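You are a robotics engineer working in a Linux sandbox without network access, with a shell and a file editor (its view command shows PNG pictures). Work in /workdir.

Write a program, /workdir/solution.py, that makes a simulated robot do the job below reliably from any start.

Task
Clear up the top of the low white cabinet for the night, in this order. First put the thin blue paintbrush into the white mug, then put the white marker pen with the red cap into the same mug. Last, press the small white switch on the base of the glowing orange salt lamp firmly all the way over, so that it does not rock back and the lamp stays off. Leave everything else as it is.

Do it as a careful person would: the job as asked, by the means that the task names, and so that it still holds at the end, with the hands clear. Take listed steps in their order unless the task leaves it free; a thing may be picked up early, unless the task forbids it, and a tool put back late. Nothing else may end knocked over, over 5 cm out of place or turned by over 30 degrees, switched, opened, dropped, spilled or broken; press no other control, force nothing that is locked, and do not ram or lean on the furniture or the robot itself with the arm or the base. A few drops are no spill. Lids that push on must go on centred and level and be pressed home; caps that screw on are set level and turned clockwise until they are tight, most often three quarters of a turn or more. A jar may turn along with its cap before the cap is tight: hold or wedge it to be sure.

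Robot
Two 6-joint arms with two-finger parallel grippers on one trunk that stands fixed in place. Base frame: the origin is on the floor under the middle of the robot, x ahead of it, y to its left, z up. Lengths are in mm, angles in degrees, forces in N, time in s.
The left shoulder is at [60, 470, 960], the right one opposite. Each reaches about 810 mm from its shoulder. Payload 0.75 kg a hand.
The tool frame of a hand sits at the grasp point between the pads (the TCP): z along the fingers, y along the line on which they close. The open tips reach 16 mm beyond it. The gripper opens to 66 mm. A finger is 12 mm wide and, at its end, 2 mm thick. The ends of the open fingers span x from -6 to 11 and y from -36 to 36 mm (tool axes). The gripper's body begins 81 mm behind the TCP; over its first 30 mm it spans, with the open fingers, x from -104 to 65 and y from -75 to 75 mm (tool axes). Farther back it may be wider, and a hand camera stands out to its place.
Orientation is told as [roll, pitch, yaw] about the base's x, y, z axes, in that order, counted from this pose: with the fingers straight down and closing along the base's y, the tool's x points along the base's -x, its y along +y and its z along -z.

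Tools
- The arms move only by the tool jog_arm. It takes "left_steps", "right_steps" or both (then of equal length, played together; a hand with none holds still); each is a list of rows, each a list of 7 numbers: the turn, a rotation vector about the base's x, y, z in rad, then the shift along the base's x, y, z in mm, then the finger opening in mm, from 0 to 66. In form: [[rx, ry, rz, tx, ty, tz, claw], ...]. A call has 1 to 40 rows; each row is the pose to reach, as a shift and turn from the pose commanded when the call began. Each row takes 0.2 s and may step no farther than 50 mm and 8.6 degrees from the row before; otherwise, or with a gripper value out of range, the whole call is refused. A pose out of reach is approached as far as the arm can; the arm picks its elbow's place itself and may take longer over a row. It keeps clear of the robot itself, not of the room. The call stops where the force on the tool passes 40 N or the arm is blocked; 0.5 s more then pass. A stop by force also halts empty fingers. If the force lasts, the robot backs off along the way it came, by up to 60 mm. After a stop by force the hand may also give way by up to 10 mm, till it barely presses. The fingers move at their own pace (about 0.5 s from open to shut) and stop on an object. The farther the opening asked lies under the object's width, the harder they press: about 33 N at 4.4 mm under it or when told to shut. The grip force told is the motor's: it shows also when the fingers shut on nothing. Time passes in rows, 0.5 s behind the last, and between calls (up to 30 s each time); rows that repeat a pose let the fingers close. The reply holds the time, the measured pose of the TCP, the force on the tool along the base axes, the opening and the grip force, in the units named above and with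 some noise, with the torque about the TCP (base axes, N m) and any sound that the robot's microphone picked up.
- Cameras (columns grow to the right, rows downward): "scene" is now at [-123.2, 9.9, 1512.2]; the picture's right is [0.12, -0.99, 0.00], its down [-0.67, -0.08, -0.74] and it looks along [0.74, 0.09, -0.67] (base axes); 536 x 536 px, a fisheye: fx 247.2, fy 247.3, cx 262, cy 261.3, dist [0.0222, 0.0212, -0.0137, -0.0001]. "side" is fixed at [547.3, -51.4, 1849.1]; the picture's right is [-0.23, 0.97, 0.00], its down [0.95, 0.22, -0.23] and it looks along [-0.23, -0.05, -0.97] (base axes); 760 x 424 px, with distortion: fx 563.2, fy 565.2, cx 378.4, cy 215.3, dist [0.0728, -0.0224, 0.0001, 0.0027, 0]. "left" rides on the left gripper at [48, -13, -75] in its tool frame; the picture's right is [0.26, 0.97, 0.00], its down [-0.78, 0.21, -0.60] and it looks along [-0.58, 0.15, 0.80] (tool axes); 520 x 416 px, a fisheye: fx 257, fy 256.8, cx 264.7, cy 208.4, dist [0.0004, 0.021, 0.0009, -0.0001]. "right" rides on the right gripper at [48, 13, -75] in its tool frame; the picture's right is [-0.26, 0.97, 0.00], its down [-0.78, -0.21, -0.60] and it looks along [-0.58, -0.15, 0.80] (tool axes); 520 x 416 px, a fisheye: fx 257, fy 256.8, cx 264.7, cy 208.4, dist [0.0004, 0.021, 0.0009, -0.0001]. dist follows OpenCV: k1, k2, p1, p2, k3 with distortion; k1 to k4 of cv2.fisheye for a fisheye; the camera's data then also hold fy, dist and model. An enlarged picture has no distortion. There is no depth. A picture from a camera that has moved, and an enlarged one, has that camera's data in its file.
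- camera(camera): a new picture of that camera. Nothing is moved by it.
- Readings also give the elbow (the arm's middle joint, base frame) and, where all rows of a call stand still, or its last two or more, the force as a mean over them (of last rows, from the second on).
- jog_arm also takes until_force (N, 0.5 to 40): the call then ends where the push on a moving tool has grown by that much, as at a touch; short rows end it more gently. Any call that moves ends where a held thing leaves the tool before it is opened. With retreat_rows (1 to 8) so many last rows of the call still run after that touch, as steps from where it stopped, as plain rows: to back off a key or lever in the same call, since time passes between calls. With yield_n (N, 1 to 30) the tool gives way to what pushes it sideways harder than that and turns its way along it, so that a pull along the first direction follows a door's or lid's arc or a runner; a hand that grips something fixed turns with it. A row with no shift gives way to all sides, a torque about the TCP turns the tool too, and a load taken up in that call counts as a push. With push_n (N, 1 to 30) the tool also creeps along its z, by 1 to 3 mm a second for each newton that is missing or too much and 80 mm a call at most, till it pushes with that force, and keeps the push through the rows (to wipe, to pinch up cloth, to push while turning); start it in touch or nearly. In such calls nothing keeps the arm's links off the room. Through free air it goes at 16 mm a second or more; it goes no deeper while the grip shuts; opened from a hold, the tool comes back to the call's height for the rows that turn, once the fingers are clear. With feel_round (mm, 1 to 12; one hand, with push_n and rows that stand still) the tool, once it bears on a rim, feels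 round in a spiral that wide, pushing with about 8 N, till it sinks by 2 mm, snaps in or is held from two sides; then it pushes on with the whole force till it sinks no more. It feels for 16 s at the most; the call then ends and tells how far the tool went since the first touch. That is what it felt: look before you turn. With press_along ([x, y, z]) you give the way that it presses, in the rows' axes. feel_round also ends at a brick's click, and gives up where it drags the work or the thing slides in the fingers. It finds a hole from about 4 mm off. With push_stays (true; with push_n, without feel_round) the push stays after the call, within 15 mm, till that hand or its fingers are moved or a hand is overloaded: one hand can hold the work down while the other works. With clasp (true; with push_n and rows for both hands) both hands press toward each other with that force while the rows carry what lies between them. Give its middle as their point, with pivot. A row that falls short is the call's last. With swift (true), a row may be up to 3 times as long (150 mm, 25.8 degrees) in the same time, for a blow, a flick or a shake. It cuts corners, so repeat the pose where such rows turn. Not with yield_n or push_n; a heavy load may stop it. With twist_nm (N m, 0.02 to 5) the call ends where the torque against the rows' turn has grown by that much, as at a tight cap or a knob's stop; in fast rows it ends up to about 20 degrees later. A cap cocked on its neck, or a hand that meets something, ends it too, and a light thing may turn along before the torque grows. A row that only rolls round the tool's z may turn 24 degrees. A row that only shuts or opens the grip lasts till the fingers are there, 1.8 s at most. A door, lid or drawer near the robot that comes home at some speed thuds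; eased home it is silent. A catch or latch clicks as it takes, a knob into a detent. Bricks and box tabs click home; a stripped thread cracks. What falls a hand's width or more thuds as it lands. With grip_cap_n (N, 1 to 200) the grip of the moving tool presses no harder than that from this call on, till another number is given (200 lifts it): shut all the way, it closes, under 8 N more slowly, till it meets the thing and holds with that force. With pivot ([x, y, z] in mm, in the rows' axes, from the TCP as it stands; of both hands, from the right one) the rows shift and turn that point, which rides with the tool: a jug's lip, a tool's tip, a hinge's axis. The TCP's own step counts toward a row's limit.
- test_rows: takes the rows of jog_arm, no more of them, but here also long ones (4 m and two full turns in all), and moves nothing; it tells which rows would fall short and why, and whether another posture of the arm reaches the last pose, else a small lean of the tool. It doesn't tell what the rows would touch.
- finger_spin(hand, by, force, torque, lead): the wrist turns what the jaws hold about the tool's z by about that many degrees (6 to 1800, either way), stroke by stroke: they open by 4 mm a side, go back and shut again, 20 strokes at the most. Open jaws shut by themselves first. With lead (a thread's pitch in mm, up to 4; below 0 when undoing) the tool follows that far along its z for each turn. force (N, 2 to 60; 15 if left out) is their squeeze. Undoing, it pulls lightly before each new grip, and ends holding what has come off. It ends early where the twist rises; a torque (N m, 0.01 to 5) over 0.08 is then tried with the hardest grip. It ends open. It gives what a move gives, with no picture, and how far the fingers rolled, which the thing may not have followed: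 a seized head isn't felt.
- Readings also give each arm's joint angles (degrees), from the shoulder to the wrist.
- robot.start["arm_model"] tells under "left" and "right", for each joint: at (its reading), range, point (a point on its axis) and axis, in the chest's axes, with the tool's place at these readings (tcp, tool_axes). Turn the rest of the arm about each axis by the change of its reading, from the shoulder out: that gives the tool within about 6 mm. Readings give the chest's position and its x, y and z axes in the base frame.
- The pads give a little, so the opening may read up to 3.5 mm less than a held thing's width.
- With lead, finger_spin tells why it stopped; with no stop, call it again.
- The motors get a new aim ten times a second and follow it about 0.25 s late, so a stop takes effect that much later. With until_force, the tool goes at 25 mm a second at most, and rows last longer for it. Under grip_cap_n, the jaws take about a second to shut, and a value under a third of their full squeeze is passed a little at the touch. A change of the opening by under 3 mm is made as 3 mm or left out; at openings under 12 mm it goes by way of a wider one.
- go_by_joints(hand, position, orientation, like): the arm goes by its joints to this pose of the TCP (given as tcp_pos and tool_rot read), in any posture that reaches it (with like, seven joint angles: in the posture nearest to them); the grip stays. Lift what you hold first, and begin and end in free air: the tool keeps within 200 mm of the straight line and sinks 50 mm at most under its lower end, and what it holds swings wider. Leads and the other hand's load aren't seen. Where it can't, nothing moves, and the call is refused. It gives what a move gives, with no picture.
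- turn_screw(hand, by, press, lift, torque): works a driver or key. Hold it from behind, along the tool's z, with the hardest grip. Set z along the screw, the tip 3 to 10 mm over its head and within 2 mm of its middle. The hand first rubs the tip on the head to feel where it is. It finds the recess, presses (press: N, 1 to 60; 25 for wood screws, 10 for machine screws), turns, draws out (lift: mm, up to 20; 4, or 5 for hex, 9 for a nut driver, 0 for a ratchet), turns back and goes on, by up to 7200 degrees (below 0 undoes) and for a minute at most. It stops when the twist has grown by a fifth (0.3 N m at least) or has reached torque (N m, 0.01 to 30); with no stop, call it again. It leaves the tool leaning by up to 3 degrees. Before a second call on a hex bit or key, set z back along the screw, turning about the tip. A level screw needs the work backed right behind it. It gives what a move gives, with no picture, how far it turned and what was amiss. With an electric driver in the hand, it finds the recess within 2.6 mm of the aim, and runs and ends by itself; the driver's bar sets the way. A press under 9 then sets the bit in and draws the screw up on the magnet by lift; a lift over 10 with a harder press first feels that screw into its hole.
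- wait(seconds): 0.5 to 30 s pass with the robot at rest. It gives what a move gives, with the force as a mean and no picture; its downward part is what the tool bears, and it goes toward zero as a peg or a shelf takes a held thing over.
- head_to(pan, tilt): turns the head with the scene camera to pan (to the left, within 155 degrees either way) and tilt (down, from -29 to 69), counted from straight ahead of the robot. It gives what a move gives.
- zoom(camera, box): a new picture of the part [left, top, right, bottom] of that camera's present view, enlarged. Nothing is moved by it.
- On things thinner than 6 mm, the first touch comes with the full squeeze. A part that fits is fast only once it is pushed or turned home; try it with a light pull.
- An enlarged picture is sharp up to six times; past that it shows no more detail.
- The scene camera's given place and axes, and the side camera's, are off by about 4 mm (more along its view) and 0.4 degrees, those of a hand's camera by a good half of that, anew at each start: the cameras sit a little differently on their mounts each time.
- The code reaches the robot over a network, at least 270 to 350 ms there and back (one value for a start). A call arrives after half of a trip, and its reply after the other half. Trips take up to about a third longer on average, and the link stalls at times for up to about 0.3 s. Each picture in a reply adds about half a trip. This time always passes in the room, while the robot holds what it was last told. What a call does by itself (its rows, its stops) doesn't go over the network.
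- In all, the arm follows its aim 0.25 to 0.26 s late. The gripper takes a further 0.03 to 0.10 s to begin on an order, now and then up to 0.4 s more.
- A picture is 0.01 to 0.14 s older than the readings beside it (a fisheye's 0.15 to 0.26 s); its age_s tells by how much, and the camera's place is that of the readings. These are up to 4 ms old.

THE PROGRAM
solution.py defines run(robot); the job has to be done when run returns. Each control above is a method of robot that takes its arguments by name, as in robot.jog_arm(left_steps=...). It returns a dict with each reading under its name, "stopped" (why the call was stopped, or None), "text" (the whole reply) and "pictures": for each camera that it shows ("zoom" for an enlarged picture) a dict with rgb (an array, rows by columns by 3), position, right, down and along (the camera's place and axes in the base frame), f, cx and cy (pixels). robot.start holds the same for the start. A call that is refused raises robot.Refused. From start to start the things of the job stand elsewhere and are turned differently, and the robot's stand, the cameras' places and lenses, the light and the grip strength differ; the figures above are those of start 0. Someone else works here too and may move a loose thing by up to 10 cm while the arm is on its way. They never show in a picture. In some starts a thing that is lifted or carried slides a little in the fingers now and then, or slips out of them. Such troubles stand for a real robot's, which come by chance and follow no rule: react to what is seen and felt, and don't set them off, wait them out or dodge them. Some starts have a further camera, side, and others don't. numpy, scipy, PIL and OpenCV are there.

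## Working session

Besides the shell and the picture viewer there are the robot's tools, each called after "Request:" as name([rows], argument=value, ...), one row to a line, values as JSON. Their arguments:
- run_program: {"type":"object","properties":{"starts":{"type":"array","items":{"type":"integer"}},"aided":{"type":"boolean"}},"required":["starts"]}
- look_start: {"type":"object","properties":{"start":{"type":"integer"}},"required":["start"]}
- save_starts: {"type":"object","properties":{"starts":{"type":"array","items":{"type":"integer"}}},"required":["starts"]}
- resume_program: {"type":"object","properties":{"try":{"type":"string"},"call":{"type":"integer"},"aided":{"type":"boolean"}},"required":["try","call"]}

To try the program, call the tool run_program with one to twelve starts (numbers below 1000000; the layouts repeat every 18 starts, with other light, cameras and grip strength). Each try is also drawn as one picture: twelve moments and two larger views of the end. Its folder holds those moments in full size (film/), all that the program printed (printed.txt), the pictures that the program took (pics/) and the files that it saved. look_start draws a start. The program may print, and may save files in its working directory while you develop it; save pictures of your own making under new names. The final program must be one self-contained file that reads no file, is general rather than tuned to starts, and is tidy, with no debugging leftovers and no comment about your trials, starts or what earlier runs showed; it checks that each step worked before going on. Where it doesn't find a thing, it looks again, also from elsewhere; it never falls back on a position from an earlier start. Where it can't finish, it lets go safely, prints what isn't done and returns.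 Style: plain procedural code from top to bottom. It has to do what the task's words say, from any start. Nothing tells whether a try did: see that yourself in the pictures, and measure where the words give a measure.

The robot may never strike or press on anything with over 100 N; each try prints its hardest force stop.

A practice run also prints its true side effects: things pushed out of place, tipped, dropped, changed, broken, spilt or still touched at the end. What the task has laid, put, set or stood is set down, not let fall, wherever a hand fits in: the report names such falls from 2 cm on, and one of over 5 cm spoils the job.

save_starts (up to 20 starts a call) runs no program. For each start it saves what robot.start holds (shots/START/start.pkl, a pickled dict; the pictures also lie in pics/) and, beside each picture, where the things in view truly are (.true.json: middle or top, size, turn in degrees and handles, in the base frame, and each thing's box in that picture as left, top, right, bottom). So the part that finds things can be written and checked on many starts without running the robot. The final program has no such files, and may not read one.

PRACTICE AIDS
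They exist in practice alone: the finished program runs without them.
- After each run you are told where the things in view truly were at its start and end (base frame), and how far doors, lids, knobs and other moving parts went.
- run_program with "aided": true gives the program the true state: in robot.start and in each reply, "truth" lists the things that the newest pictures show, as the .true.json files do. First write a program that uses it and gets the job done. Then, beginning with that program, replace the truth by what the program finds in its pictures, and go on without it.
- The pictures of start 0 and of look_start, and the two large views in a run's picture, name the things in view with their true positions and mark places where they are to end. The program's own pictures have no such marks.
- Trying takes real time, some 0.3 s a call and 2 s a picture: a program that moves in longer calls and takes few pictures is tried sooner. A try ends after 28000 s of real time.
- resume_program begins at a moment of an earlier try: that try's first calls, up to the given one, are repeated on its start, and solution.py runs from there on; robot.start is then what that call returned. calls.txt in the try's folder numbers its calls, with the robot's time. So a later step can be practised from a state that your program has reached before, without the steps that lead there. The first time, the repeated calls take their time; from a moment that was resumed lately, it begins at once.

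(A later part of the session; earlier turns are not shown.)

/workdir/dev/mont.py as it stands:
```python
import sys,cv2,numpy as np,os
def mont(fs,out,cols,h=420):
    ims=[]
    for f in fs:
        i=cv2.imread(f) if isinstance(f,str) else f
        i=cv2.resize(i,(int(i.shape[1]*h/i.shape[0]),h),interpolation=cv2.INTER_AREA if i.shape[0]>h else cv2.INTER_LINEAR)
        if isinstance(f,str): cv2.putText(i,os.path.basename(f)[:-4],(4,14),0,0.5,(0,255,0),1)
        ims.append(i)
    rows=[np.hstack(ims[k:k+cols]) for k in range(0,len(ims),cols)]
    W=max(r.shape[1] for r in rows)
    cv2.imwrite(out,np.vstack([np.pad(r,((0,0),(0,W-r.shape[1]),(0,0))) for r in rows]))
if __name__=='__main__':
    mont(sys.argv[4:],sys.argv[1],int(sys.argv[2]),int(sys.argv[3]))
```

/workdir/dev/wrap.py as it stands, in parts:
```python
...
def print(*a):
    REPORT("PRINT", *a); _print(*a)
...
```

```bash
cd /workdir && cat solution.py | sed -n 420,860p
```

```text
    def rods_from(errors):
        tilt = Rotation.from_rotvec(np.radians(3 * errors[:, 4:])).as_matrix()
        return carried(holds_from(errors), place + 10 * errors[:, 1:4], tilt @ axes)

    def score(errors):
        doubt = 2 * np.log1p(errors[:, 0] ** 2 / 2) + (errors[:, 1:] ** 2).sum(-1)
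        return rod_score(pic, kind, rods_from(errors), span=span) - 0.01 * doubt
    fits = [maximise(score, cloud(np.zeros(7), [spread] + 6 * [1.3], 8000), 0.15, 40) for spread in (1, 1.5, 2.5, 4)]
    errors, fit = max(fits, key=lambda pair: pair[1])
    return lower_tip(kind, rods_from(errors[None])[0], end) - pic["position"], holds_from(errors[None])[0], fit


def place_on_sight(pic, sight, expected):
    """The likeliest place on a line of sight: what shows higher up than expected is partly higher, partly farther off."""
    farther = (at_height(pic, sight, expected[2]) - expected) @ unit(sight * [1, 1, 0])
    return at_height(pic, sight, expected[2] + np.clip(0.35 * farther + 3, -12, 15))


def shows_before_mug(pic, kind, mug):
    """Whether the rod's colour shows in front of the mug's wall, where a rod that is inside is hidden."""
    rows, columns = np.nonzero(pic[RODS[kind]["colour"]] > 0.6)
    toward = unit((pic["position"] - mug) * [1, 1, 0])
    spots = at_height(pic, pixel_rays(pic, columns, rows), MUG_RIM) - mug
    near, across = spots @ toward, spots @ np.cross(UP, toward)
    return np.count_nonzero((np.hypot(near, across) > MUG_OUTER + 3) & (near > 15) & (near < 130) & (abs(across) < 60)) > 20


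# ---------------------------------------------------------------- the arms' geometry

def shoulder(hand):
    return xyz(60, -470 * SIDE[hand], 960)


def reach(hand, place):
    return np.linalg.norm(place[..., :3] - shoulder(hand), axis=-1)


def nearest_hand(place):
    return min(SIDE, key=lambda hand: reach(hand, place))


def forward(hand, joints):
    """The TCP, the tool's axes and the elbow at these joint angles."""
    swing, lean, bend, twist, pitch, roll = np.moveaxis(joints, -1, 0)
    base = turn_z(SIDE[hand] * swing)
    elbow = shoulder(hand) + UPPER_ARM * (base @ turn_y(lean + ELBOW_BEND))[..., 2]
    forearm = base @ turn_y(lean + bend)
    axes = forearm @ turn_z(SIDE[hand] * twist) @ turn_y(pitch) @ turn_z(SIDE[hand] * roll)
    return elbow + FOREARM * forearm[..., 2] + HAND * axes[..., 2], axes, elbow


def inverse(hand, place, axes):
    """The joint angles for a tool pose.  Out of reach, the elbow's angle lies beyond its limit."""
    x, y, z = np.moveaxis(place - HAND * axes[..., 2] - shoulder(hand), -1, 0)
    span = np.sqrt(x * x + y * y + z * z)
    lean = np.degrees(np.arctan2(np.hypot(x, y), z)
                      - np.arccos(np.clip((UPPER_ARM ** 2 + span ** 2 - FOREARM ** 2) / (2 * UPPER_ARM * span), -1, 1)))
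    bend = np.degrees(np.arccos(np.clip((span ** 2 - UPPER_ARM ** 2 - FOREARM ** 2) / (2 * UPPER_ARM * FOREARM), -1, 1)))
    swing = np.degrees(np.arctan2(y, x))
    wrist = np.swapaxes(turn_z(swing) @ turn_y(lean + bend), -1, -2) @ axes
    twist, pitch, roll = np.degrees([np.arctan2(wrist[..., 1, 2], wrist[..., 0, 2]),
                                     np.arccos(np.clip(wrist[..., 2, 2], -1, 1)),
                                     np.arctan2(wrist[..., 2, 1], -wrist[..., 2, 0])])
    bend = bend + ELBOW_BEND - np.maximum(span - UPPER_ARM - FOREARM, 0) / 2
    return np.stack([SIDE[hand] * swing, lean - ELBOW_BEND, bend, SIDE[hand] * twist, pitch, SIDE[hand] * roll], -1)


def hand_balls(hand, opening):
    """Balls (x, y, z, radius) in the tool frame that cover the hand.  The first six are the finger ends."""
    finger = [(0, 1, 11, 5), (1, 3, -3, 9), (0, 6, -22, 15), (-13, 9, -46, 15), (13, 9, -46, 15), (0, 10, -68, 22)]
    fingers = [(x, side * (opening / 2 + y), z, radius) for x, y, z, radius in finger for side in (-1, 1)]
    rail = [(-4, y, -92, 25) for y in (-58, -20, 20, 58)]
    cameras = [(-83, 0, -112, 30), (-45, 0, -120, 22), (58, 16 * SIDE[hand], -85, 14)]
    return np.array(fingers + rail + cameras + [(0, 0, z, 40) for z in (-130, -165, -200)])


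def rod_points(kind, rods, count):
    return rods[..., None, :3] + np.linspace(-0.5, 0.5, count)[:, None] * RODS[kind]["length"] * rods[..., None, 3:]


def lower_tip(kind, rod, end):
    return rod[:3] + end * RODS[kind]["length"] / 2 * rod[3:]


def laid_level(kind, rod, station):
    """The rod laid level on the top, with its point at `station` from the middle kept in place."""
    axis = unit(rod[3:] * [1, 1, 0])
    x, y, _ = rod[:3] + station * (rod[3:] - axis)
    return np.append(xyz(x, y, TOP_Z + RODS[kind]["radius"]), axis)


def carried(hold, place, axes):
    """Where the rod is, given its pose in the tool frame (the hold) and the tool's pose."""
    return np.concatenate([place + turned(axes, hold[..., :3]), turned(axes, hold[..., 3:])], -1)


def tool_pose(hold, rod, toward):
    """The tool pose that puts the held rod there, with the fingers pointing as nearly `toward` as they can."""
    axes = frame(rod[..., 3:], toward) @ np.swapaxes(frame(hold[..., 3:], UP), -1, -2)
    return rod[..., :3] - turned(axes, hold[..., :3]), axes


def hold_of(kind, station, tilt, flip):
    """The hold on a lying rod, taken `station` from its middle with the finger tips on the top."""
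    cos, sin = np.cos(np.radians(tilt)), np.sin(np.radians(tilt))
    axis = xyz(flip * cos, 0, sin)
    between_pads = xyz(0, 0, TIP_Z + (TIP_HALF_WIDTH * abs(sin) - RODS[kind]["radius"]) / cos)
    return np.concatenate([between_pads - np.asarray(station)[..., None] * axis, axis], -1)


def lying_pose(hold, rod, bank):
    """The tool pose on a lying rod, with the hand banked about the rod by that angle."""
    return tool_pose(hold, rod, np.tan(np.radians(bank))[..., None] * np.cross(UP, rod[..., 3:]) - UP)


# ---------------------------------------------------------------- planning

def obstacles(world, apart_from=None):
    """Capsules (start, end, radius) round everything that stands or lies on the top."""
    def posts(spots, low, high, radius):
        return [(xyz(x, y, low), xyz(x, y, high), radius) for x, y in np.reshape(spots, (-1, 3))[:, :2]]
    capsules = posts(lamp_middle(world["tab"]), TOP_Z, LAMP_TOP - LAMP_BASE, LAMP_BASE)
    capsules += posts(world["tall"], TOP_Z, TALL_TOP, 25)
    capsules += posts(world["mug"] + 36 * heading(np.arange(0, 360, 30)), TOP_Z, MUG_RIM - 3, 3)
    capsules += posts(world["handle"], TOP_Z, MUG_RIM - 22, 12)
    if apart_from != "switch":
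        capsules += posts(world["tab"], TOP_Z, TAB_Z - 8, 17)
    for kind, rod in world["rods"].items():
        if kind != apart_from:
            capsules.append((*rod_points(kind, rod, 2), RODS[kind]["radius"]))
    return [np.array(column) for column in zip(*capsules)]


def room_round(world, things, points):
    """How far each point is from the things, the walls and the robot's base plate."""
    starts, ends, radii = things
    local = (points - world["top"] * [1, 1, 0]) @ turn_z(world["top"][2])
    return np.minimum.reduce([(segment_distances(points, starts, ends) - radii).min(-1),
                              SILL_X - local[..., 0], local[..., 1] - SIDE_WALL_Y,
                              (abs(points - PLATE_MIDDLE) - PLATE_HALF).max(-1)])


def risk(margin):
    """A cost that is 1 where a margin is used up and fades as it grows to the error expected (margin 1)."""
    return np.exp(-3 * np.maximum(margin, 0)) - 3 * np.minimum(margin, 0)


def limit_risk(joints):
    """The risk from the joints' limits, and from a stretched arm, whose friction reads as a large force."""
    return risk(np.minimum(joints - JOINT_LOW, JOINT_HIGH - joints).min(-1) / 14) + 0.15 * ramp(joints[..., 2], 60, 20) ** 2


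def joints_risk(world, things, hand, joints, opening, load=None, watched=None):
    """The risk of a posture: joint limits, what the hand and its load (kind, hold) come near, a blocked view."""
    place, axes, elbow = forward(hand, joints)
    balls = hand_balls(hand, opening)
    wrist = place - HAND * axes[..., 2]
    points = np.concatenate([place[..., None, :] + balls[:, :3] @ np.swapaxes(axes, -1, -2),
                             wrist[..., None, :] + np.array([[0.2], [0.5]]) * (elbow - wrist)[..., None, :]], -2)
    radii = np.append(balls[:, 3], [35, 35])
    error = 8 + 0.08 * np.minimum(np.linalg.norm(points - place[..., None, :], axis=-1), 200)
    total = (limit_risk(joints) + risk(((room_round(world, things, points) - radii) / error).min(-1) * 0.7)
             + risk(((points[..., 2] - TOP_Z - radii) / error)[..., 6:].min(-1)))
    if watched is not None:
        sight = segment_distances(points, np.broadcast_to(world["wide"]["position"], watched.shape), watched).min(-1)
        total = total + risk((sight - radii).min(-1) / 30)
    if load is not None:
        kind, hold = load
        points = rod_points(kind, carried(hold, place, axes), 9)
        total = total + risk((room_round(world, things, points).min(-1) - RODS[kind]["radius"]) / 15)
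    return total


def line_risk(world, things, hand, places, axes, opening, load=None, watched=None):
    """The worst risk on the way through these places, which the tool passes without turning."""
    joints = inverse(hand, np.array(places), axes)
    flipping = np.maximum(abs(np.diff(joints, axis=0)).max((0, -1)) - 50, 0) / 30
    return joints_risk(world, things, hand, joints, opening, load, watched).max(0) + flipping


def lying_risk(world, things, hand, kind, hold, rod, bank):
    place, axes = lying_pose(hold, rod, bank)
    return line_risk(world, things, hand, [place, place + HOVER * UP], axes, RODS[kind]["opening"])


def mug_poses(world, kind, hold, end, way):
    """The tool's places over the mug and down in it, and its axes.

    A way holds the fingers' heading, the rod's lean along and across that, and its offset from the mug's axis.
    """
    facing, lean, side_lean, x, y = np.moveaxis(way, -1, 0)
    slope = turned(turn_z(facing), np.tan(np.radians(xyz(lean, side_lean, 0))))
    above = world["mug"] + xyz(x, y, MUG_GAP)
    foot = world["mug"] + xyz(x, y, MUG_FLOOR - MUG_RIM) - slope * (MUG_RIM - MUG_FLOOR) / 2
    rising = unit(slope + UP)
    rod = np.concatenate([foot + rising * RODS[kind]["length"] / 2, -end * rising], -1)
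    place, axes = tool_pose(hold, rod, heading(facing))
    return place + above - foot, place, axes


def mug_risk(world, things, hand, kind, hold, end, way):
    over, inside, axes = mug_poses(world, kind, hold, end, way)
    places = [over + LIFT * UP, over, 0.65 * over + 0.35 * inside, 0.3 * over + 0.7 * inside, inside]
    sight = unit(world["mug"][:2] - world["wide"]["position"][:2])
    stray = np.maximum(*(np.linalg.norm(way[..., 3:] + depth * sight, axis=-1) for depth in (-DEPTH_DOUBT, DEPTH_DOUBT)))
    watched = world["mug"] + xyz(0, 0, [MUG_GAP, 70])
    return (line_risk(world, things, hand, places, axes, 2 * RODS[kind]["radius"], (kind, hold))
            + line_risk(world, things, hand, [inside, inside + retreat(axes)], axes, RODS[kind]["opening"]) / 2
            + joints_risk(world, things, hand, inverse(hand, over, axes), 10, watched=watched) / 2
            + 0.1 * (((way[..., 1] - RODS[kind]["lean"]) / 12) ** 2 + (way[..., 2] / 15) ** 2)
            + risk((MUG_INNER - RODS[kind]["radius"] - stray) / 6))


def retreat(axes):
    return 25 * UP - 50 * axes[..., 2]


def grip_risk(tilt, bank):
    """A slanted hand holds a lying rod less surely."""
    return 0.1 * ((tilt / 32) ** 4 + (bank / 8) ** 2)


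def way_guesses(world, hand, kind, count):
    x, y, _ = world["mug"] - shoulder(hand)
    return cloud([np.degrees(np.arctan2(y, x)), RODS[kind]["lean"], 0, 0, 0], [70, 6, 4, 8, 8], count)


def top_station(kind, end):
    return -end * (RODS[kind]["length"] / 2 - RODS[kind]["grip_from_top"])


def plan_direct(world, kind, hand, end, flip):
    """The best way for one hand to pick the rod up and stand it in the mug on the given end."""
    things = obstacles(world, kind)

    def score(p):
        tilt, bank = np.clip(p[:, 0], -60, 60), p[:, 1]
        hold = hold_of(kind, top_station(kind, end), tilt, flip)
        return -(grip_risk(tilt, bank) + lying_risk(world, things, hand, kind, hold, world["rods"][kind], bank)
                 + mug_risk(world, things, hand, kind, hold, end, p[:, 2:]))
    guesses = np.hstack([cloud([20 * end, 0], [18, 5], 400), way_guesses(world, hand, kind, 400)])
    p, value = maximise(score, guesses, [3, 1, 6, 2, 2, 2, 2], 15)
    return {"hand": hand, "hold": hold_of(kind, top_station(kind, end), p[0], flip), "bank": p[1], "end": end,
            "risk": 0.03 * (end > 0) - value}


def lying_at(kind, spots):
    return np.concatenate([xyz(spots[..., 0], spots[..., 1], TOP_Z + RODS[kind]["radius"]), heading(spots[..., 2])], -1)


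def spot_risk(world, things, kind, rod):
    """How unsafe a place is for a rod to lie: near an edge, a thing or anything else that hides the wood."""
    points = rod_points(kind, rod, 9)
    strip = points[..., None, :] + np.array([[-18], [0], [18]]) * np.cross(UP, rod[..., None, None, 3:])
    strip = strip.reshape(*rod.shape[:-1], -1, 3)
    vacated = segment_distances(strip, *rod_points(kind, world["rods"][kind], 2)[:, None])[..., 0] < 25
    covered = np.where(vacated, 0, 1 - seen(world["view"], world["view"]["wood"], strip))
    return (risk(edge_room(world["top"], points).min(-1) / 60) + risk(room_round(world, things, points).min(-1) / 50)
            + 3 * covered.mean(-1))


def plan_relay(world, kind, hand, flip, taker, end, taker_flip):
    """The best way for one hand to lay the rod where the taker can pick it up for the mug."""
    things = obstacles(world, kind)
    half = RODS[kind]["length"] / 2

    def score(p):
        station, tilt, bank, lay_bank, taker_tilt, taker_bank = np.clip(p[:, :6], -60, 60).T
        laid = lying_at(kind, p[:, 6:9])
        hold, taker_hold = hold_of(kind, station, tilt, flip), hold_of(kind, top_station(kind, end), taker_tilt, taker_flip)
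        return -(grip_risk(tilt, bank) + grip_risk(0, lay_bank) / 2 + grip_risk(taker_tilt, taker_bank)
                 + 0.2 * (station / half) ** 2
                 + lying_risk(world, things, hand, kind, hold, world["rods"][kind], bank)
                 + lying_risk(world, things, hand, kind, hold, laid, lay_bank) + spot_risk(world, things, kind, laid)
                 + lying_risk(world, things, taker, kind, taker_hold, laid, taker_bank)
                 + mug_risk(world, things, taker, kind, taker_hold, end, p[:, 9:]))
    cells = top_cells(world["top"], 20)
    spots = xyz(*cells[RNG.integers(len(cells), size=6000), :2].T, RNG.uniform(0, 360, 6000))
    laid = lying_at(kind, spots)
    remoteness = np.maximum(reach(hand, laid), reach(taker, laid))
    spots = spots[np.argsort(spot_risk(world, things, kind, laid) + np.maximum(remoteness - 600, 0) / 100)[:300]]
    guesses = np.hstack([cloud([0, 0, 0, 0, 20 * end, 0], [15, 20, 3, 3, 12, 3], 900), np.tile(spots, (3, 1)),
                         way_guesses(world, taker, kind, 900)])
    p, value = maximise(score, guesses, [6, 5, 2, 2, 5, 2, 10, 15, 8, 10, 2, 2, 2, 2], 35)
    return {"hand": hand, "hold": hold_of(kind, p[0], p[1], flip), "bank": p[2],
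            "laid": lying_at(kind, p[6:9]), "lay bank": p[3], "risk": RELAY_RISK - value}


def plan_rest(world, kind, hand, hold, home):
    """A free place near its old one for the held rod, and the hand's bank there."""
    things = obstacles(world, kind)
    old = np.array([*home[:2], np.degrees(np.arctan2(home[4], home[3])), 0])

    def score(p):
        laid = lying_at(kind, p)
        return -(lying_risk(world, things, hand, kind, hold, laid, p[:, 3]) + spot_risk(world, things, kind, laid)
                 + (((p - old) / [120, 120, 60, 25]) ** 2).sum(-1))
    p, _ = maximise(score, cloud(old, [50, 50, 20, 3], 600), [8, 8, 4, 2], 12)
    return lying_at(kind, p), p[3]


def plan_pick(world, kind):
    """The least risky plan for a lying rod: straight to the mug, or by way of a better place on the top."""
    taker, ends = nearest_hand(world["mug"]), RODS[kind]["lower_ends"]
    plans = [plan_direct(world, kind, taker, end, flip) for end in ends for flip in (-1, 1)]
    if min(plan["risk"] for plan in plans) > 2 * RELAY_RISK:
        plans += [plan_relay(world, kind, hand, flip, taker, ends[0], taker_flip)
                  for hand in SIDE if reach(hand, world["rods"][kind]) < 760 for flip in (-1, 1) for taker_flip in (-1, 1)]
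    return min(plans, key=lambda plan: plan["risk"])


def plan_lift(world, hand, load):
    """The shift that takes the hand and its load up from the top, well clear of the things."""
    place, axes = pose_of(world, hand)
    bearing, aside, height = grid(np.arange(0, 360, 30), [0, 15, 30, 60], [LIFT, 3 * LIFT])
    shifts = xyz(0, 0, height) + aside[:, None] * heading(bearing)
    joints = inverse(hand, place + np.linspace(0.1, 1, 8)[:, None, None] * shifts, axes)
    risks = joints_risk(world, obstacles(world, load[0]), hand, joints, 2 * RODS[load[0]]["radius"], load)
    return shifts[np.argmin(risks.max(0) + risks[-1] + aside / 300 + height / 1000)]


def plan_way(world, kind, hand, hold, end):
    """The best way into the mug for a rod that is in the hand."""
    things = obstacles(world, kind)
    now = joints_of(world, hand)

    def score(ways):
        over, _, axes = mug_poses(world, kind, hold, end, ways)
        return -mug_risk(world, things, hand, kind, hold, end, ways) - abs(inverse(hand, over, axes) - now).sum(-1) / 4000
    way, value = maximise(score, way_guesses(world, hand, kind, 1000), [6, 2, 2, 2, 2])
    if -value > MOST_RISK:
        raise Trouble(f"there is no safe way to bring the {kind} into the mug")
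    return way


def switch_pose(world, pitch, swing):
    """The tool pose with the open fingers astride the knob: the far one on the tab, the one that pushes a little higher."""
    tab = world["tab"]
    bank = Rotation.from_rotvec(world["side"] * np.radians(5) * heading(tab[2])).as_matrix()
    axes = bank @ turn_z(tab[2] + 180 + swing) @ turn_y(-pitch) @ FINGERS_DOWN
    corner = placed(tab, xyz(5, [world["knob"]], TAB_Z + 1))[0]
    return corner - axes @ [TIP_HALF_WIDTH, 0, TIP_Z], axes


def switch_way(world):
    return -world["side"] * heading(world["tab"][2] + 90)


def plan_switch(world):
    """The hand, and the pitch and swing of its fingers, that are best for the switch."""
    things = obstacles(world, "switch")
    pitch, swing = grid(np.arange(36.0, 55, 3), np.arange(-21.0, 22, 3))
    place, axes = switch_pose(world, pitch, swing)
    approach = [place + HOVER * unit(UP - axes[..., 2]), place - 25 * axes[..., 2]]
    choices = []
    for hand in SIDE:
        risks = (line_risk(world, things, hand, approach, axes, SWITCH_OPENING)
                 + limit_risk(inverse(hand, np.array([place, place + SWITCH_OPENING * switch_way(world)]), axes)).max(0)
                 + ((pitch - 45) / 25) ** 2 + (swing / 25) ** 2)
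        choices.append((risks.min(), hand, pitch[risks.argmin()], swing[risks.argmin()]))
    return min(choices)[1:]


def plan_path(world, hand, goal, load):
    """A path of joint angles round the things.  A load is kept low and over the top."""
    *capsules, radii = obstacles(world, load and load[0])
    things, start = (*capsules, radii + TRAVEL_ROOM), joints_of(world, hand)
    share = np.linspace(0, 1, 30)[:, None]

    def paths(bends):
        return (start + share * (goal - start) + np.sin(np.pi * share) * bends[..., None, :6]
                + np.sin(2 * np.pi * share) * bends[..., None, 6:])

    def score(bends):
        joints = paths(bends)
        place, axes, _ = forward(hand, joints)
        risks = joints_risk(world, things, hand, joints, world["opening"][hand], load)
        risks += risk((place[..., 2] - TOP_Z - TIP_Z) / 30)
        if load:
            rod = carried(load[1], place, axes)
            risks += (risk((rod_points(load[0], rod, 2)[..., 2].min(-1) - TOP_Z) / 30) + (rod[..., 2] - TOP_Z) / 1500
                      + 0.15 * ramp(edge_room(world["top"], rod[..., :3]), 140, -40))
        return -(risks + risks ** 2).mean(-1) - 2e-5 * (bends ** 2).sum(-1)
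    bends, _ = maximise(score, np.vstack([np.zeros(12), cloud(np.zeros(12), np.repeat([18, 7], 6), 300)]), 2, 15)
    return paths(bends)


# ---------------------------------------------------------------- moving

def pose_of(world, hand):
    turn = Rotation.from_euler("xyz", world["reply"][hand + "_tool_rot"], degrees=True)
    return np.array(world["reply"][hand + "_tcp_pos"]), turn.as_matrix() @ FINGERS_DOWN


def joints_of(world, hand):
    return inverse(hand, *pose_of(world, hand))


def jog(robot, world, hand, rows):
    """Play the rows, and tell whether they ran through.  The joints' friction alone can set off a stop by force."""
    world["reply"] = robot.jog_arm(**{hand + "_steps": [[*map(float, row), float(world["opening"][hand])] for row in rows]})
    stopped = world["reply"]["stopped"]
    if stopped:
        world["trail"][hand] = np.zeros(6)
        if "force" not in stopped:
            raise Trouble(f"the {hand} arm's move ended early ({stopped})")
    return not stopped


def set_fingers(robot, world, hand, opening):
    world["opening"][hand] = opening
    if not any(jog(robot, world, hand, np.zeros((3, 6))) for _ in range(3)):
        raise Trouble(f"the {hand} fingers are held up")


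def follow(robot, world, hand, path, pace=1.0, stops_left=5):
    """Lead the arm through these joint angles.  Each joint trails its aim by its friction, so the aims run ahead."""
    path = np.vstack([joints_of(world, hand), path])
    places, axes, _ = forward(hand, path)
    turns = np.degrees(Rotation.from_matrix(axes[1:] @ np.swapaxes(axes[:-1], 1, 2)).magnitude())
    shifts = np.linalg.norm(np.diff(places, axis=0), axis=1)
    length = np.append(0, np.cumsum(np.maximum(shifts / 22, turns / 4.5) / pace + 1e-6))
    marks = np.linspace(0, length[-1], int(length[-1]) + 2)
    path = np.stack([np.interp(marks, length, angles) for angles in path.T], -1)
    trails = [world["trail"][hand]]
    for step in np.diff(path, axis=0):
        trails.append(np.clip(trails[-1] + step / 0.25, -1, 1))
    world["trail"][hand] = trails[-1]
    places, axes, _ = forward(hand, path + JOINT_LAG * trails)
    for first in range(0, len(path) - 1, 40):
        rows = slice(first + 1, first + 41)
        turns = Rotation.from_matrix(axes[rows] @ axes[first].T).as_rotvec()
        if jog(robot, world, hand, np.hstack([turns, places[rows] - places[first]])):
            continue
        if not stops_left:
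            raise Trouble(f"the {hand} arm keeps meeting something")
        reached = np.argmin(abs(path - joints_of(world, hand)).sum(1))
        return follow(robot, world, hand, path[reached:], min(pace, 0.5), stops_left - 1)
```

```bash
cd /workdir && cat solution.py | sed -n 860,1260p
```

```text
def shift_by(robot, world, hand, shift, pace=0.5):
    place, axes = pose_of(world, hand)
    follow(robot, world, hand, inverse(hand, np.linspace(place, place + shift, 6)[1:], axes), pace)


def move_to(robot, world, hand, place, axes, within=2.0):
    """Go straight to a pose near by, and correct until the readings agree."""
    for _ in range(4):
        here, here_axes = pose_of(world, hand)
        if np.linalg.norm(here - place) < within and Rotation.from_matrix(axes @ here_axes.T).magnitude() < np.radians(4):
            break
        path = inverse(hand, np.linspace(here, place, 4)[1:], axes)
        overrun = np.maximum(JOINT_LOW - path, path - JOINT_HIGH).max()
        if overrun > 5 or abs(path[-1] - joints_of(world, hand)).max() > 100:
            raise Trouble(f"the {hand} arm can't reach its place")
        follow(robot, world, hand, path, 0.6)


def travel(robot, world, hand, place, axes, load=None):
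    follow(robot, world, hand, plan_path(world, hand, inverse(hand, place, axes), load))


def feel_along(robot, world, hand, way, expected, most):
    """Creep along the way (a shift for each mm) till the hand stalls, or by `most` mm.  Tells how far it got.

    The joints' friction shows as force and makes the hand stick now and then, so a touch needs both: the hand stays
    behind its aim, and the force is high.
    """
    start = pose_of(world, hand)[0]
    gone = behind = 0.0
    shift_by(robot, world, hand, 8 * way)
    while gone < most:
        gone = (pose_of(world, hand)[0] - start) @ way / (way @ way)
        step = 7 if expected - gone > 18 and not behind else 3
        shift_by(robot, world, hand, step * way)
        gain = (pose_of(world, hand)[0] - start) @ way / (way @ way) - gone
        gone, behind = gone + gain, behind + step - gain if gain < 0.65 * step else 0.0
        push = -unit(way) @ world["reply"][hand + "_contact_force"]
        if behind > 4.5 and gain < 0.8 and push > 9 or behind > 11:
            jog(robot, world, hand, [[0, 0, 0, *(2 - behind) * way]])
            break
    return gone


def sink(robot, world, hand, goal, beyond):
    """Sink to the goal, and that much beyond it, till something bears the hand.  Tells how far over the goal it ends."""
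    down = goal - pose_of(world, hand)[0]
    return -down[2] - feel_along(robot, world, hand, down / -down[2], -down[2], beyond - down[2])


def park_place(hand):
    return xyz(220, -450 * SIDE[hand], HIGH_Z)


def park(robot, world):
    """Take both hands out of the head camera's view of the top."""
    for hand in SIDE:
        if np.linalg.norm(pose_of(world, hand)[0] - park_place(hand)) < 40:
            continue
        if "tall" in world:
            travel(robot, world, hand, park_place(hand), FINGERS_DOWN)
        else:
            parked = inverse(hand, park_place(hand), FINGERS_DOWN)
            follow(robot, world, hand, np.linspace(joints_of(world, hand), parked, 30))


# ---------------------------------------------------------------- looking

def camera_view(robot, camera):
    return with_masks(robot.camera(camera=camera)["pictures"][camera])


def view_past_fingers(robot, world, hand):
    """A picture of the hand camera with the fingers blacked out, since in the lamp's light they pass for wood."""
    pic = robot.camera(camera=hand)["pictures"][hand]
    rgb, (place, axes) = np.array(pic["rgb"]), pose_of(world, hand)
    x, y, back = grid([-1, 1], [0, 1], np.linspace(0, 1, 5))
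    finger = xyz(x * (TIP_HALF_WIDTH + 22 * back), world["opening"][hand] / 2 + y * (2 + 20 * back), TIP_Z - 68 * back)
    for side in (-1, 1):
        outline = project(pic, place + (finger * [1, side, 1]) @ axes.T)
        cv2.fillConvexPoly(rgb, cv2.convexHull(outline.astype(np.int32)), (0, 0, 0))
    return with_masks({**pic, "rgb": rgb})


def scene_zoom(robot, world, points):
    """An enlarged picture of the head camera that takes in these points."""
    pixels, size = project(world["wide"], points), world["wide"]["rgb"].shape[0]
    width = int(min(np.ptp(pixels, axis=0).max(), size / 2))
    left, top = np.clip((pixels.min(0) + pixels.max(0) - width) / 2, 0, size - 1 - width).astype(int).tolist()
    pic = robot.zoom(camera="scene", box=[left, top, left + width, top + width])["pictures"]["zoom"]
    return {**pic, "position": pic["position"] + world["shift"]}


def turn_head(robot, world, pan):
    robot.head_to(pan=float(pan), tilt=HEAD_TILT)
    world["wide"] = camera_view(robot, "scene")


def find_cabinet(robot, world):
    """Look round for the lit lamp, and find the cabinet top under it."""
    for pan in (0, 40, -40):
        turn_head(robot, world, pan)
        lamp = find_glow(world["wide"])
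        top = None if lamp is None else find_top(world["wide"], cloud(lamp * [1, 1, 0], [80, 150, 45], 5000))
        if top is not None:
            x, y, _ = lamp - world["wide"]["position"]
            world.update(top=top, lamp=lamp, pan=np.degrees(np.arctan2(y, x)))
            return
    raise Trouble("the cabinet with the lit lamp is not to be seen")


def find_fixtures(world, pic):
    """Note the top, the lamp, the mug and what else stands there.  Tells whether the picture shows them."""
    top, glow = find_top(pic, cloud(world["top"], [10, 10, 1.5], 400)), find_glow(pic)
    if top is None:
        return False
    switch = find_switch(pic, world["lamp"] if glow is None else glow, top[2] + 180)
    mug = find_mug(pic, top_cells(top, 3))
    if switch is None or mug is None:
        return False
    world.setdefault("side", np.sign(switch[4]))
    world.update(view=pic, top=top, tab=switch[:3], knob=switch[4], lamp=lamp_middle(switch[:3]), mug=mug,
                 handle=find_handle(pic, mug), tall=find_tall_things(pic, top, mug, switch[:3]))
    world["done"]["switch"] = glow is None and -world["side"] * switch[4] > 0.35 * KNOB_TRAVEL
    return True


def find_rod(world, pic, kind, slack=0.0):
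    """The fit, the rod, and whether it stands in the mug.  One that was put in is most likely still there."""
    lying, lying_fit = find_lying(pic, kind, world["top"], world["mug"], slack)
    standing, standing_fit = find_standing(pic, kind, world["mug"])
    if standing_fit > max(0.35, lying_fit + (-0.25 if kind in world["put in"] else 0.1)):
        return standing_fit, standing, True
    return lying_fit, lying, False


def find_mug_again(world, pic):
    cells = top_cells(world["top"], 3)
    return find_mug(pic, cells[np.linalg.norm((cells - world["mug"])[:, :2], axis=1) < 130])


def search_from_above(robot, world, kind):
    """Look with the hand cameras for a rod that the head camera doesn't show: the rod, and whether it is in the mug."""
    for spot in (world["mug"], *placed(world["top"], xyz(0, [-220, 220], MUG_RIM))):
        hand = nearest_hand(spot)
        x, y, _ = spot - shoulder(hand)
        axes = turn_z(np.degrees(np.arctan2(y, x))) @ turn_y((380 - np.hypot(x, y)) / 8) @ FINGERS_DOWN
        travel(robot, world, hand, spot - 280 * axes[:, 2], axes)
        pic = view_past_fingers(robot, world, hand)
        park(robot, world)
        mug = find_mug_again(world, pic)
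        if mug is not None:
            pic["position"] = pic["position"] + world["mug"] - mug
        fit, rod, in_mug = find_rod(world, pic, kind, slack=1.0)
        if fit > 0.4:
            return rod if in_mug else laid_level(kind, rod, 0), in_mug
    raise Trouble(f"the {kind} is not to be seen")


def survey(robot, world):
    """Find everything on the top afresh, with the hands out of the way, and note which steps are done."""
    park(robot, world)
    if "top" not in world:
        find_cabinet(robot, world)
    thirds = [placed(world["top"], xyz(*grid([-220, 200], [y - 190, y + 190], [TOP_Z]))) for y in (-300, 0, 300)]
    for glance in (0, 15, -15):
        turn_head(robot, world, world["pan"] + glance)
        pic = with_masks(stitched([scene_zoom(robot, world, np.vstack([part, part[2:] + 130 * UP])) for part in thirds]))
        if find_fixtures(world, pic):
            break
    else:
        raise Trouble("the mug or the lamp's switch is not to be seen")
    world["rods"] = {}
    for kind in RODS:
        fit, rod, in_mug = find_rod(world, pic, kind)
        world["rods"][kind], world["done"][kind] = (rod, in_mug) if fit > 0.3 else search_from_above(robot, world, kind)


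def correct_scene(world, error):
    """The hand camera sees things that much off from where the head camera put them."""
    shift = world["shift"] + error * [1, 1, 0]
    change = shift * min(1, 25 / (np.linalg.norm(shift) + 1e-9)) - world["shift"]
    fixtures = [world[name] for name in ("shift", "top", "tab", "lamp", "mug", "handle", "tall")]
    for place in [*fixtures, *world["rods"].values()]:
        place[..., :2] += change[:2]


# ---------------------------------------------------------------- the steps

def pick_up(robot, world, kind, plan):
    """Take the lying rod, steering by the hand camera."""
    hand, hold, rod = plan["hand"], plan["hold"], world["rods"][kind]
    set_fingers(robot, world, hand, RODS[kind]["opening"])
    place, axes = lying_pose(hold, rod, plan["bank"])
    travel(robot, world, hand, place + HOVER * UP, axes)
    station = -hold[:3] @ hold[3:]
    for look in range(4):
        found, fit = find_lying(view_past_fingers(robot, world, hand), kind, world["top"], world["mug"], 1.0, rod)
        if fit < 0.15:
            raise Trouble(f"the {kind} is no longer where it lay")
        found = laid_level(kind, found, station)
        error = found[:3] - rod[:3] + station * (found[3:] - rod[3:])
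        if np.linalg.norm(error) > 40 or angle_between(found[3:], rod[3:]) > 18:
            raise Trouble(f"the {kind} has been moved")
        if look == 0:
            correct_scene(world, error)
        rod = world["rods"][kind] = found
        place, axes = lying_pose(hold, rod, plan["bank"])
        move_to(robot, world, hand, place + 25 * UP, axes)
        if look > 0 and np.linalg.norm(np.cross(error, rod[3:])) < 6:
            break
    height = sink(robot, world, hand, place, 16)
    if height > 16:
        raise Trouble(f"the fingers met something over the {kind}")
    world["held"] = {"hand": hand, "kind": kind, "hold": hold, "home": rod}
    set_fingers(robot, world, hand, 0)
    check_grip(world)
    shift_by(robot, world, hand, plan_lift(world, hand, (kind, hold)))
    check_grip(world)


def holding(world):
    held = world["held"]
    return world["reply"][held["hand"] + "_gripper_width"] > 0.4 * RODS[held["kind"]]["radius"]


def check_grip(world):
    if not holding(world):
        raise Trouble(f"the {world['held']['kind']} is not in the fingers")


def let_go(robot, world):
    """Open the fingers and draw them back."""
    hand, kind = world["held"]["hand"], world["held"]["kind"]
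    world["held"] = None
    set_fingers(robot, world, hand, RODS[kind]["opening"])
    shift_by(robot, world, hand, retreat(pose_of(world, hand)[1]))


def lay_down(robot, world, rod, bank):
    """Lay the held rod there on the top, and lift the hand off it."""
    hand, kind, hold = (world["held"][key] for key in ("hand", "kind", "hold"))
    place, axes = lying_pose(hold, rod, bank)
    travel(robot, world, hand, place + LIFT * UP, axes, (kind, hold))
    check_grip(world)
    move_to(robot, world, hand, place + 25 * UP, axes, 4)
    sink(robot, world, hand, place, 16)
    world["held"], world["rods"][kind] = None, rod
    set_fingers(robot, world, hand, RODS[kind]["opening"])
    shift_by(robot, world, hand, HOVER * UP)


def mug_view(robot, world):
    """A close picture of the mug and what hangs over it, and where the mug stands in it."""
    pic = with_masks(scene_zoom(robot, world, world["mug"] + xyz(*grid([-130, 130], [-150, 150], [-30, 90]))))
    return pic, find_mug_again(world, pic)


def line_up(robot, world, end, way, higher):
    """Hang the held rod over the mug, steering by the head camera; its tip is that much higher than it seems.

    Tells the way into the mug, which is planned anew where there is none or the mug or the rod has moved.
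    """
    held = world["held"]
    hand, kind = held["hand"], held["kind"]
    for _ in range(10):
        if way is None:
            way = plan_way(world, kind, hand, held["hold"], end)
            over, _, axes = mug_poses(world, kind, held["hold"], end, way)
            travel(robot, world, hand, over + LIFT * UP, axes, (kind, held["hold"]))
            move_to(robot, world, hand, over, axes, 3)
        check_grip(world)
        pic, mug = mug_view(robot, world)
        if mug is None:
            raise Trouble("the mug is no longer to be seen")
        if np.linalg.norm(mug - world["mug"]) > 15:
            for other in world["put in"] - {kind}:
                world["rods"][other][:3] += mug - world["mug"]
            world["mug"], world["handle"], way = mug, find_handle(pic, mug), None
            continue
        place, axes = pose_of(world, hand)
        sight, turned_hold, fit = find_held(pic, kind, held["hold"], end, place, axes)
        tip = place_on_sight(pic, sight, lower_tip(kind, carried(held["hold"], place, axes), end))
        error = mug + xyz(*way[3:], MUG_GAP) - at_height(pic, sight, tip[2] + higher)
        if fit < 0.25:
            raise Trouble(f"the {kind} is not to be seen in the hand")
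        if angle_between(turned_hold[3:], held["hold"][3:]) > 18:
            held["hold"], way = turned_hold, None
            continue
        move_to(robot, world, hand, place + error, axes, 3)
        if np.linalg.norm(error[:2]) < 8:
            return way
    raise Trouble(f"the {kind} won't line up with the mug")


def stand_in_mug(robot, world, end):
    """Set the held rod on the mug's floor, and let go once it is felt and seen to be inside."""
    held, way, higher = world["held"], None, 0.0
    hand, kind = held["hand"], held["kind"]
    for _ in range(3):
        way = line_up(robot, world, end, way, higher)
        planned_over, planned_inside, _ = mug_poses(world, kind, held["hold"], end, way)
        over, axes = pose_of(world, hand)
        height = sink(robot, world, hand, over + planned_inside - planned_over, 22)
        pic, mug = mug_view(robot, world)
        moved = mug is not None and np.linalg.norm(mug - world["mug"]) > 20
        if height < 25 and not moved and not shows_before_mug(pic, kind, world["mug"]):
            world["rods"][kind] = carried(held["hold"], *pose_of(world, hand))
            world["put in"].add(kind)
            let_go(robot, world)
            return
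        move_to(robot, world, hand, over, axes, 5)
        touched = MUG_RIM if height > 55 else MUG_FLOOR
        higher = np.clip(higher + touched - MUG_FLOOR - height, -25, 25)
    raise Trouble(f"the {kind} won't go into the mug")


def push_switch(robot, world):
    """Set the fingers astride the knob, steering by the hand camera, and push it over against its stop."""
    hand, *slant = plan_switch(world)
    set_fingers(robot, world, hand, SWITCH_OPENING)
    place, axes = switch_pose(world, *slant)
    away = unit(UP - axes[:, 2])
    travel(robot, world, hand, place + HOVER * away, axes)
    for look in range(4):
        switch = find_switch(camera_view(robot, hand), lamp_middle(world["tab"]), world["tab"][2], slack=1.0)
        if switch is None:
            raise Trouble("the hand camera doesn't show the switch")
        error = (switch[:3] - world["tab"]) * [1, 1, 0]
        correct_scene(world, error)
        world["tab"], world["knob"] = switch[:3], switch[4]
        place, axes = switch_pose(world, *slant)
        place += switch[3] * UP
        move_to(robot, world, hand, place + (24 * UP if look else 32 * away), axes)
        if look > 0 and np.linalg.norm(error) < 4:
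            break
    height = sink(robot, world, hand, place, 12)
    if height > 16:
        raise Trouble("the fingers met something over the switch")
    feel_along(robot, world, hand, switch_way(world), 16, 23)
    shift_by(robot, world, hand, HOVER * away - 8 * switch_way(world))


def move_rod(robot, world, kind):
    """Bring the rod into the mug, or to a place from where it can be brought there."""
    plan = plan_pick(world, kind)
    if plan["risk"] > MOST_RISK:
        raise Trouble(f"the {kind} lies where no hand can take it safely")
    pick_up(robot, world, kind, plan)
    if "laid" in plan:
        lay_down(robot, world, plan["laid"], plan["lay bank"])
    else:
        stand_in_mug(robot, world, plan["end"])


def back_off(robot, world):
    """Lift the hands clear of the top, draw what is still held out of the mug, and lay it down."""
    held = world["held"]
    if held and not holding(world):
        let_go(robot, world)
    for hand in SIDE:
        place, axes = pose_of(world, hand)
        if place[2] < TOP_Z + LIFT:
            shift_by(robot, world, hand, LIFT * unit(UP - axes[:, 2]))
    if world["held"]:
        hand, kind, hold = held["hand"], held["kind"], held["hold"]
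        tip = min(rod_points(kind, carried(hold, *pose_of(world, hand)), 2), key=lambda point: point[2])
        if np.linalg.norm((tip - world["mug"])[:2]) < 2 * MUG_OUTER:
            shift_by(robot, world, hand, max(MUG_RIM + MUG_GAP + LIFT - tip[2], 0) * UP)
        lay_down(robot, world, *plan_rest(world, kind, hand, hold, held["home"]))


def run(robot):
    world = {"reply": robot.start, "shift": np.zeros(3), "held": None, "put in": set(), "done": dict.fromkeys(STEPS, False),
             "trail": {hand: np.zeros(6) for hand in SIDE}, "opening": dict.fromkeys(SIDE, FULL_OPENING)}
    for _ in range(ROUNDS):
        try:
            back_off(robot, world)
            survey(robot, world)
            step = next((name for name in STEPS if not world["done"][name]), None)
            if step is None:
                break
            if step == "switch":
                push_switch(robot, world)
            else:
                move_rod(robot, world, step)
        except (Trouble, robot.Refused) as trouble:
            print(f"Trying again: {trouble}.")
    try:
        back_off(robot, world)
        park(robot, world)
    except (Trouble, robot.Refused) as trouble:
        print(f"The hands may not be clear: {trouble}.")
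    for name, words in STEPS.items():
        print(f"{'Done' if world['done'][name] else 'Not done'}: {words}.")
```

```bash
cd /workdir && python3 dev/mont.py /tmp/m104.png 2 520 runs/026_start104/pics/061_right.png runs/026_start104/pics/064_right.png runs/026_start104/pics/082_zoom.png runs/026_start104/pics/084_zoom.png; head -30 runs/026_start104/printed.txt
```

```text
Trying again: the right arm's move ended early (stopped in row 1 (right hand): the held thing left the tool; the commanded pose is now the measured one).
Trying again: the brush is not to be seen.
Trying again: the brush is not to be seen.
Trying again: the brush is not to be seen.
Trying again: the brush is not to be seen.
Trying again: the brush is not to be seen.
Trying again: the brush is not to be seen.
Trying again: the brush is not to be seen.
Trying again: the brush is not to be seen.
Trying again: the brush is not to be seen.
Trying again: the brush is not to be seen.
Trying again: the brush is not to be seen.
Trying again: the brush is not to be seen.
Trying again: the brush is not to be seen.
Trying again: the brush is not to be seen.
Trying again: the brush is not to be seen.
Trying again: the brush is not to be seen.
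Trying again: the brush is not to be seen.
Trying again: the brush is not to be seen.
Trying again: the brush is not to be seen.
Trying again: the brush is not to be seen.
Trying again: the brush is not to be seen.
Trying again: the brush is not to be seen.
Not done: put the paintbrush into the mug.
Not done: put the marker into the mug.
Not done: switch the lamp off.
```

View /tmp/m104.png

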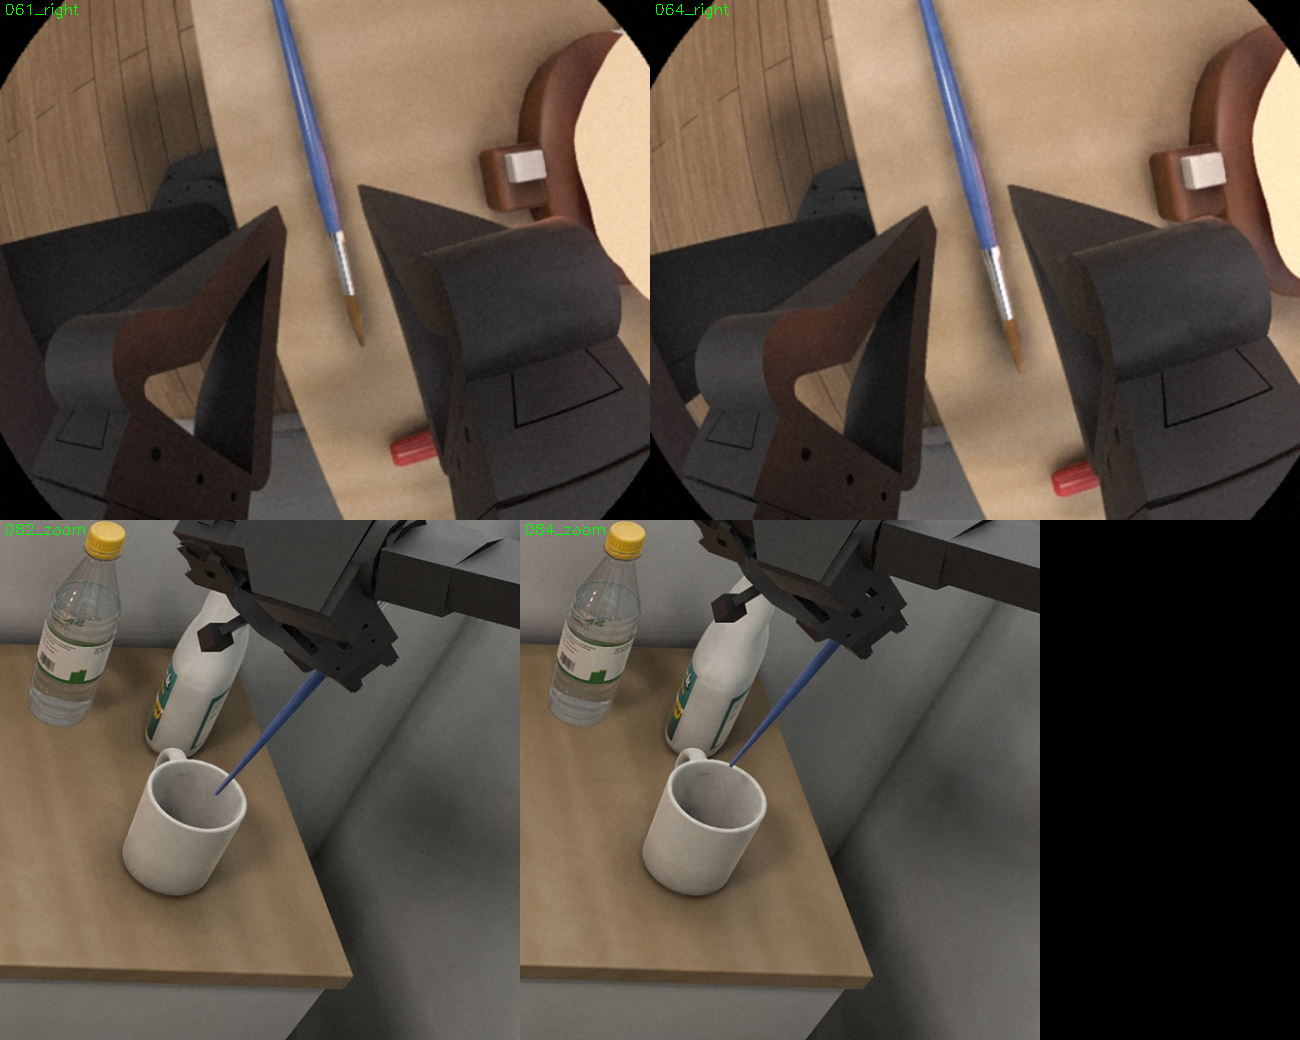

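```bash
cd /workdir && cat > solution.py <<'EOF'
import numpy as np, json
def run(robot):
    def show(tag, r):
        print(tag, r.get("clock"), r.get("right_tcp_pos"), r.get("right_tool_rot"), r.get("right_gripper_width"), r.get("right_contact_force"), r.get("stopped"))
        t = r.get("truth")
        if t:
            items = t if isinstance(t, list) else t.get("things", t)
            for it in (items if isinstance(items, list) else [items]):
                s = json.dumps(it, default=str)
                if "brush" in s or "mug" in s:
                    print("    ", s[:420])
    show("start", robot.start)
    r = robot.camera(camera="scene"); show("cam", r)
    r = robot.camera(camera="right"); show("cam", r)
    r = robot.camera(camera="side"); show("cam", r)
    r = robot.zoom(camera="scene", box=[330,170,450,290]); show("zoom", r)
EOF
cat dev/show.py | head -40
```

```text
import sys,re,glob
"""show.py RUN [-f] : compact log"""
d=glob.glob('/workdir/runs/'+sys.argv[1]+'*')[0]; full='-f' in sys.argv; last=None
for l in open(d+'/log.txt'):
    l=l.rstrip()
    if 'truth' in l:
        t=eval(l[l.index('truth')+6:]); s=' '.join('%s%s%s'%(n.split()[-1][:5],[int(v) for v in c],int(y) if y is not None else now) for n,c,y,now in t)
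        if s!=last: print('      T',s)
        last=s; continue
    if not full and re.search(r'\]\s+(move|feel|travel|mug fit|path|handcam|lifted|plan \{)',l): continue
    print(re.sub(r'\s+',' ',l)[:190])
```

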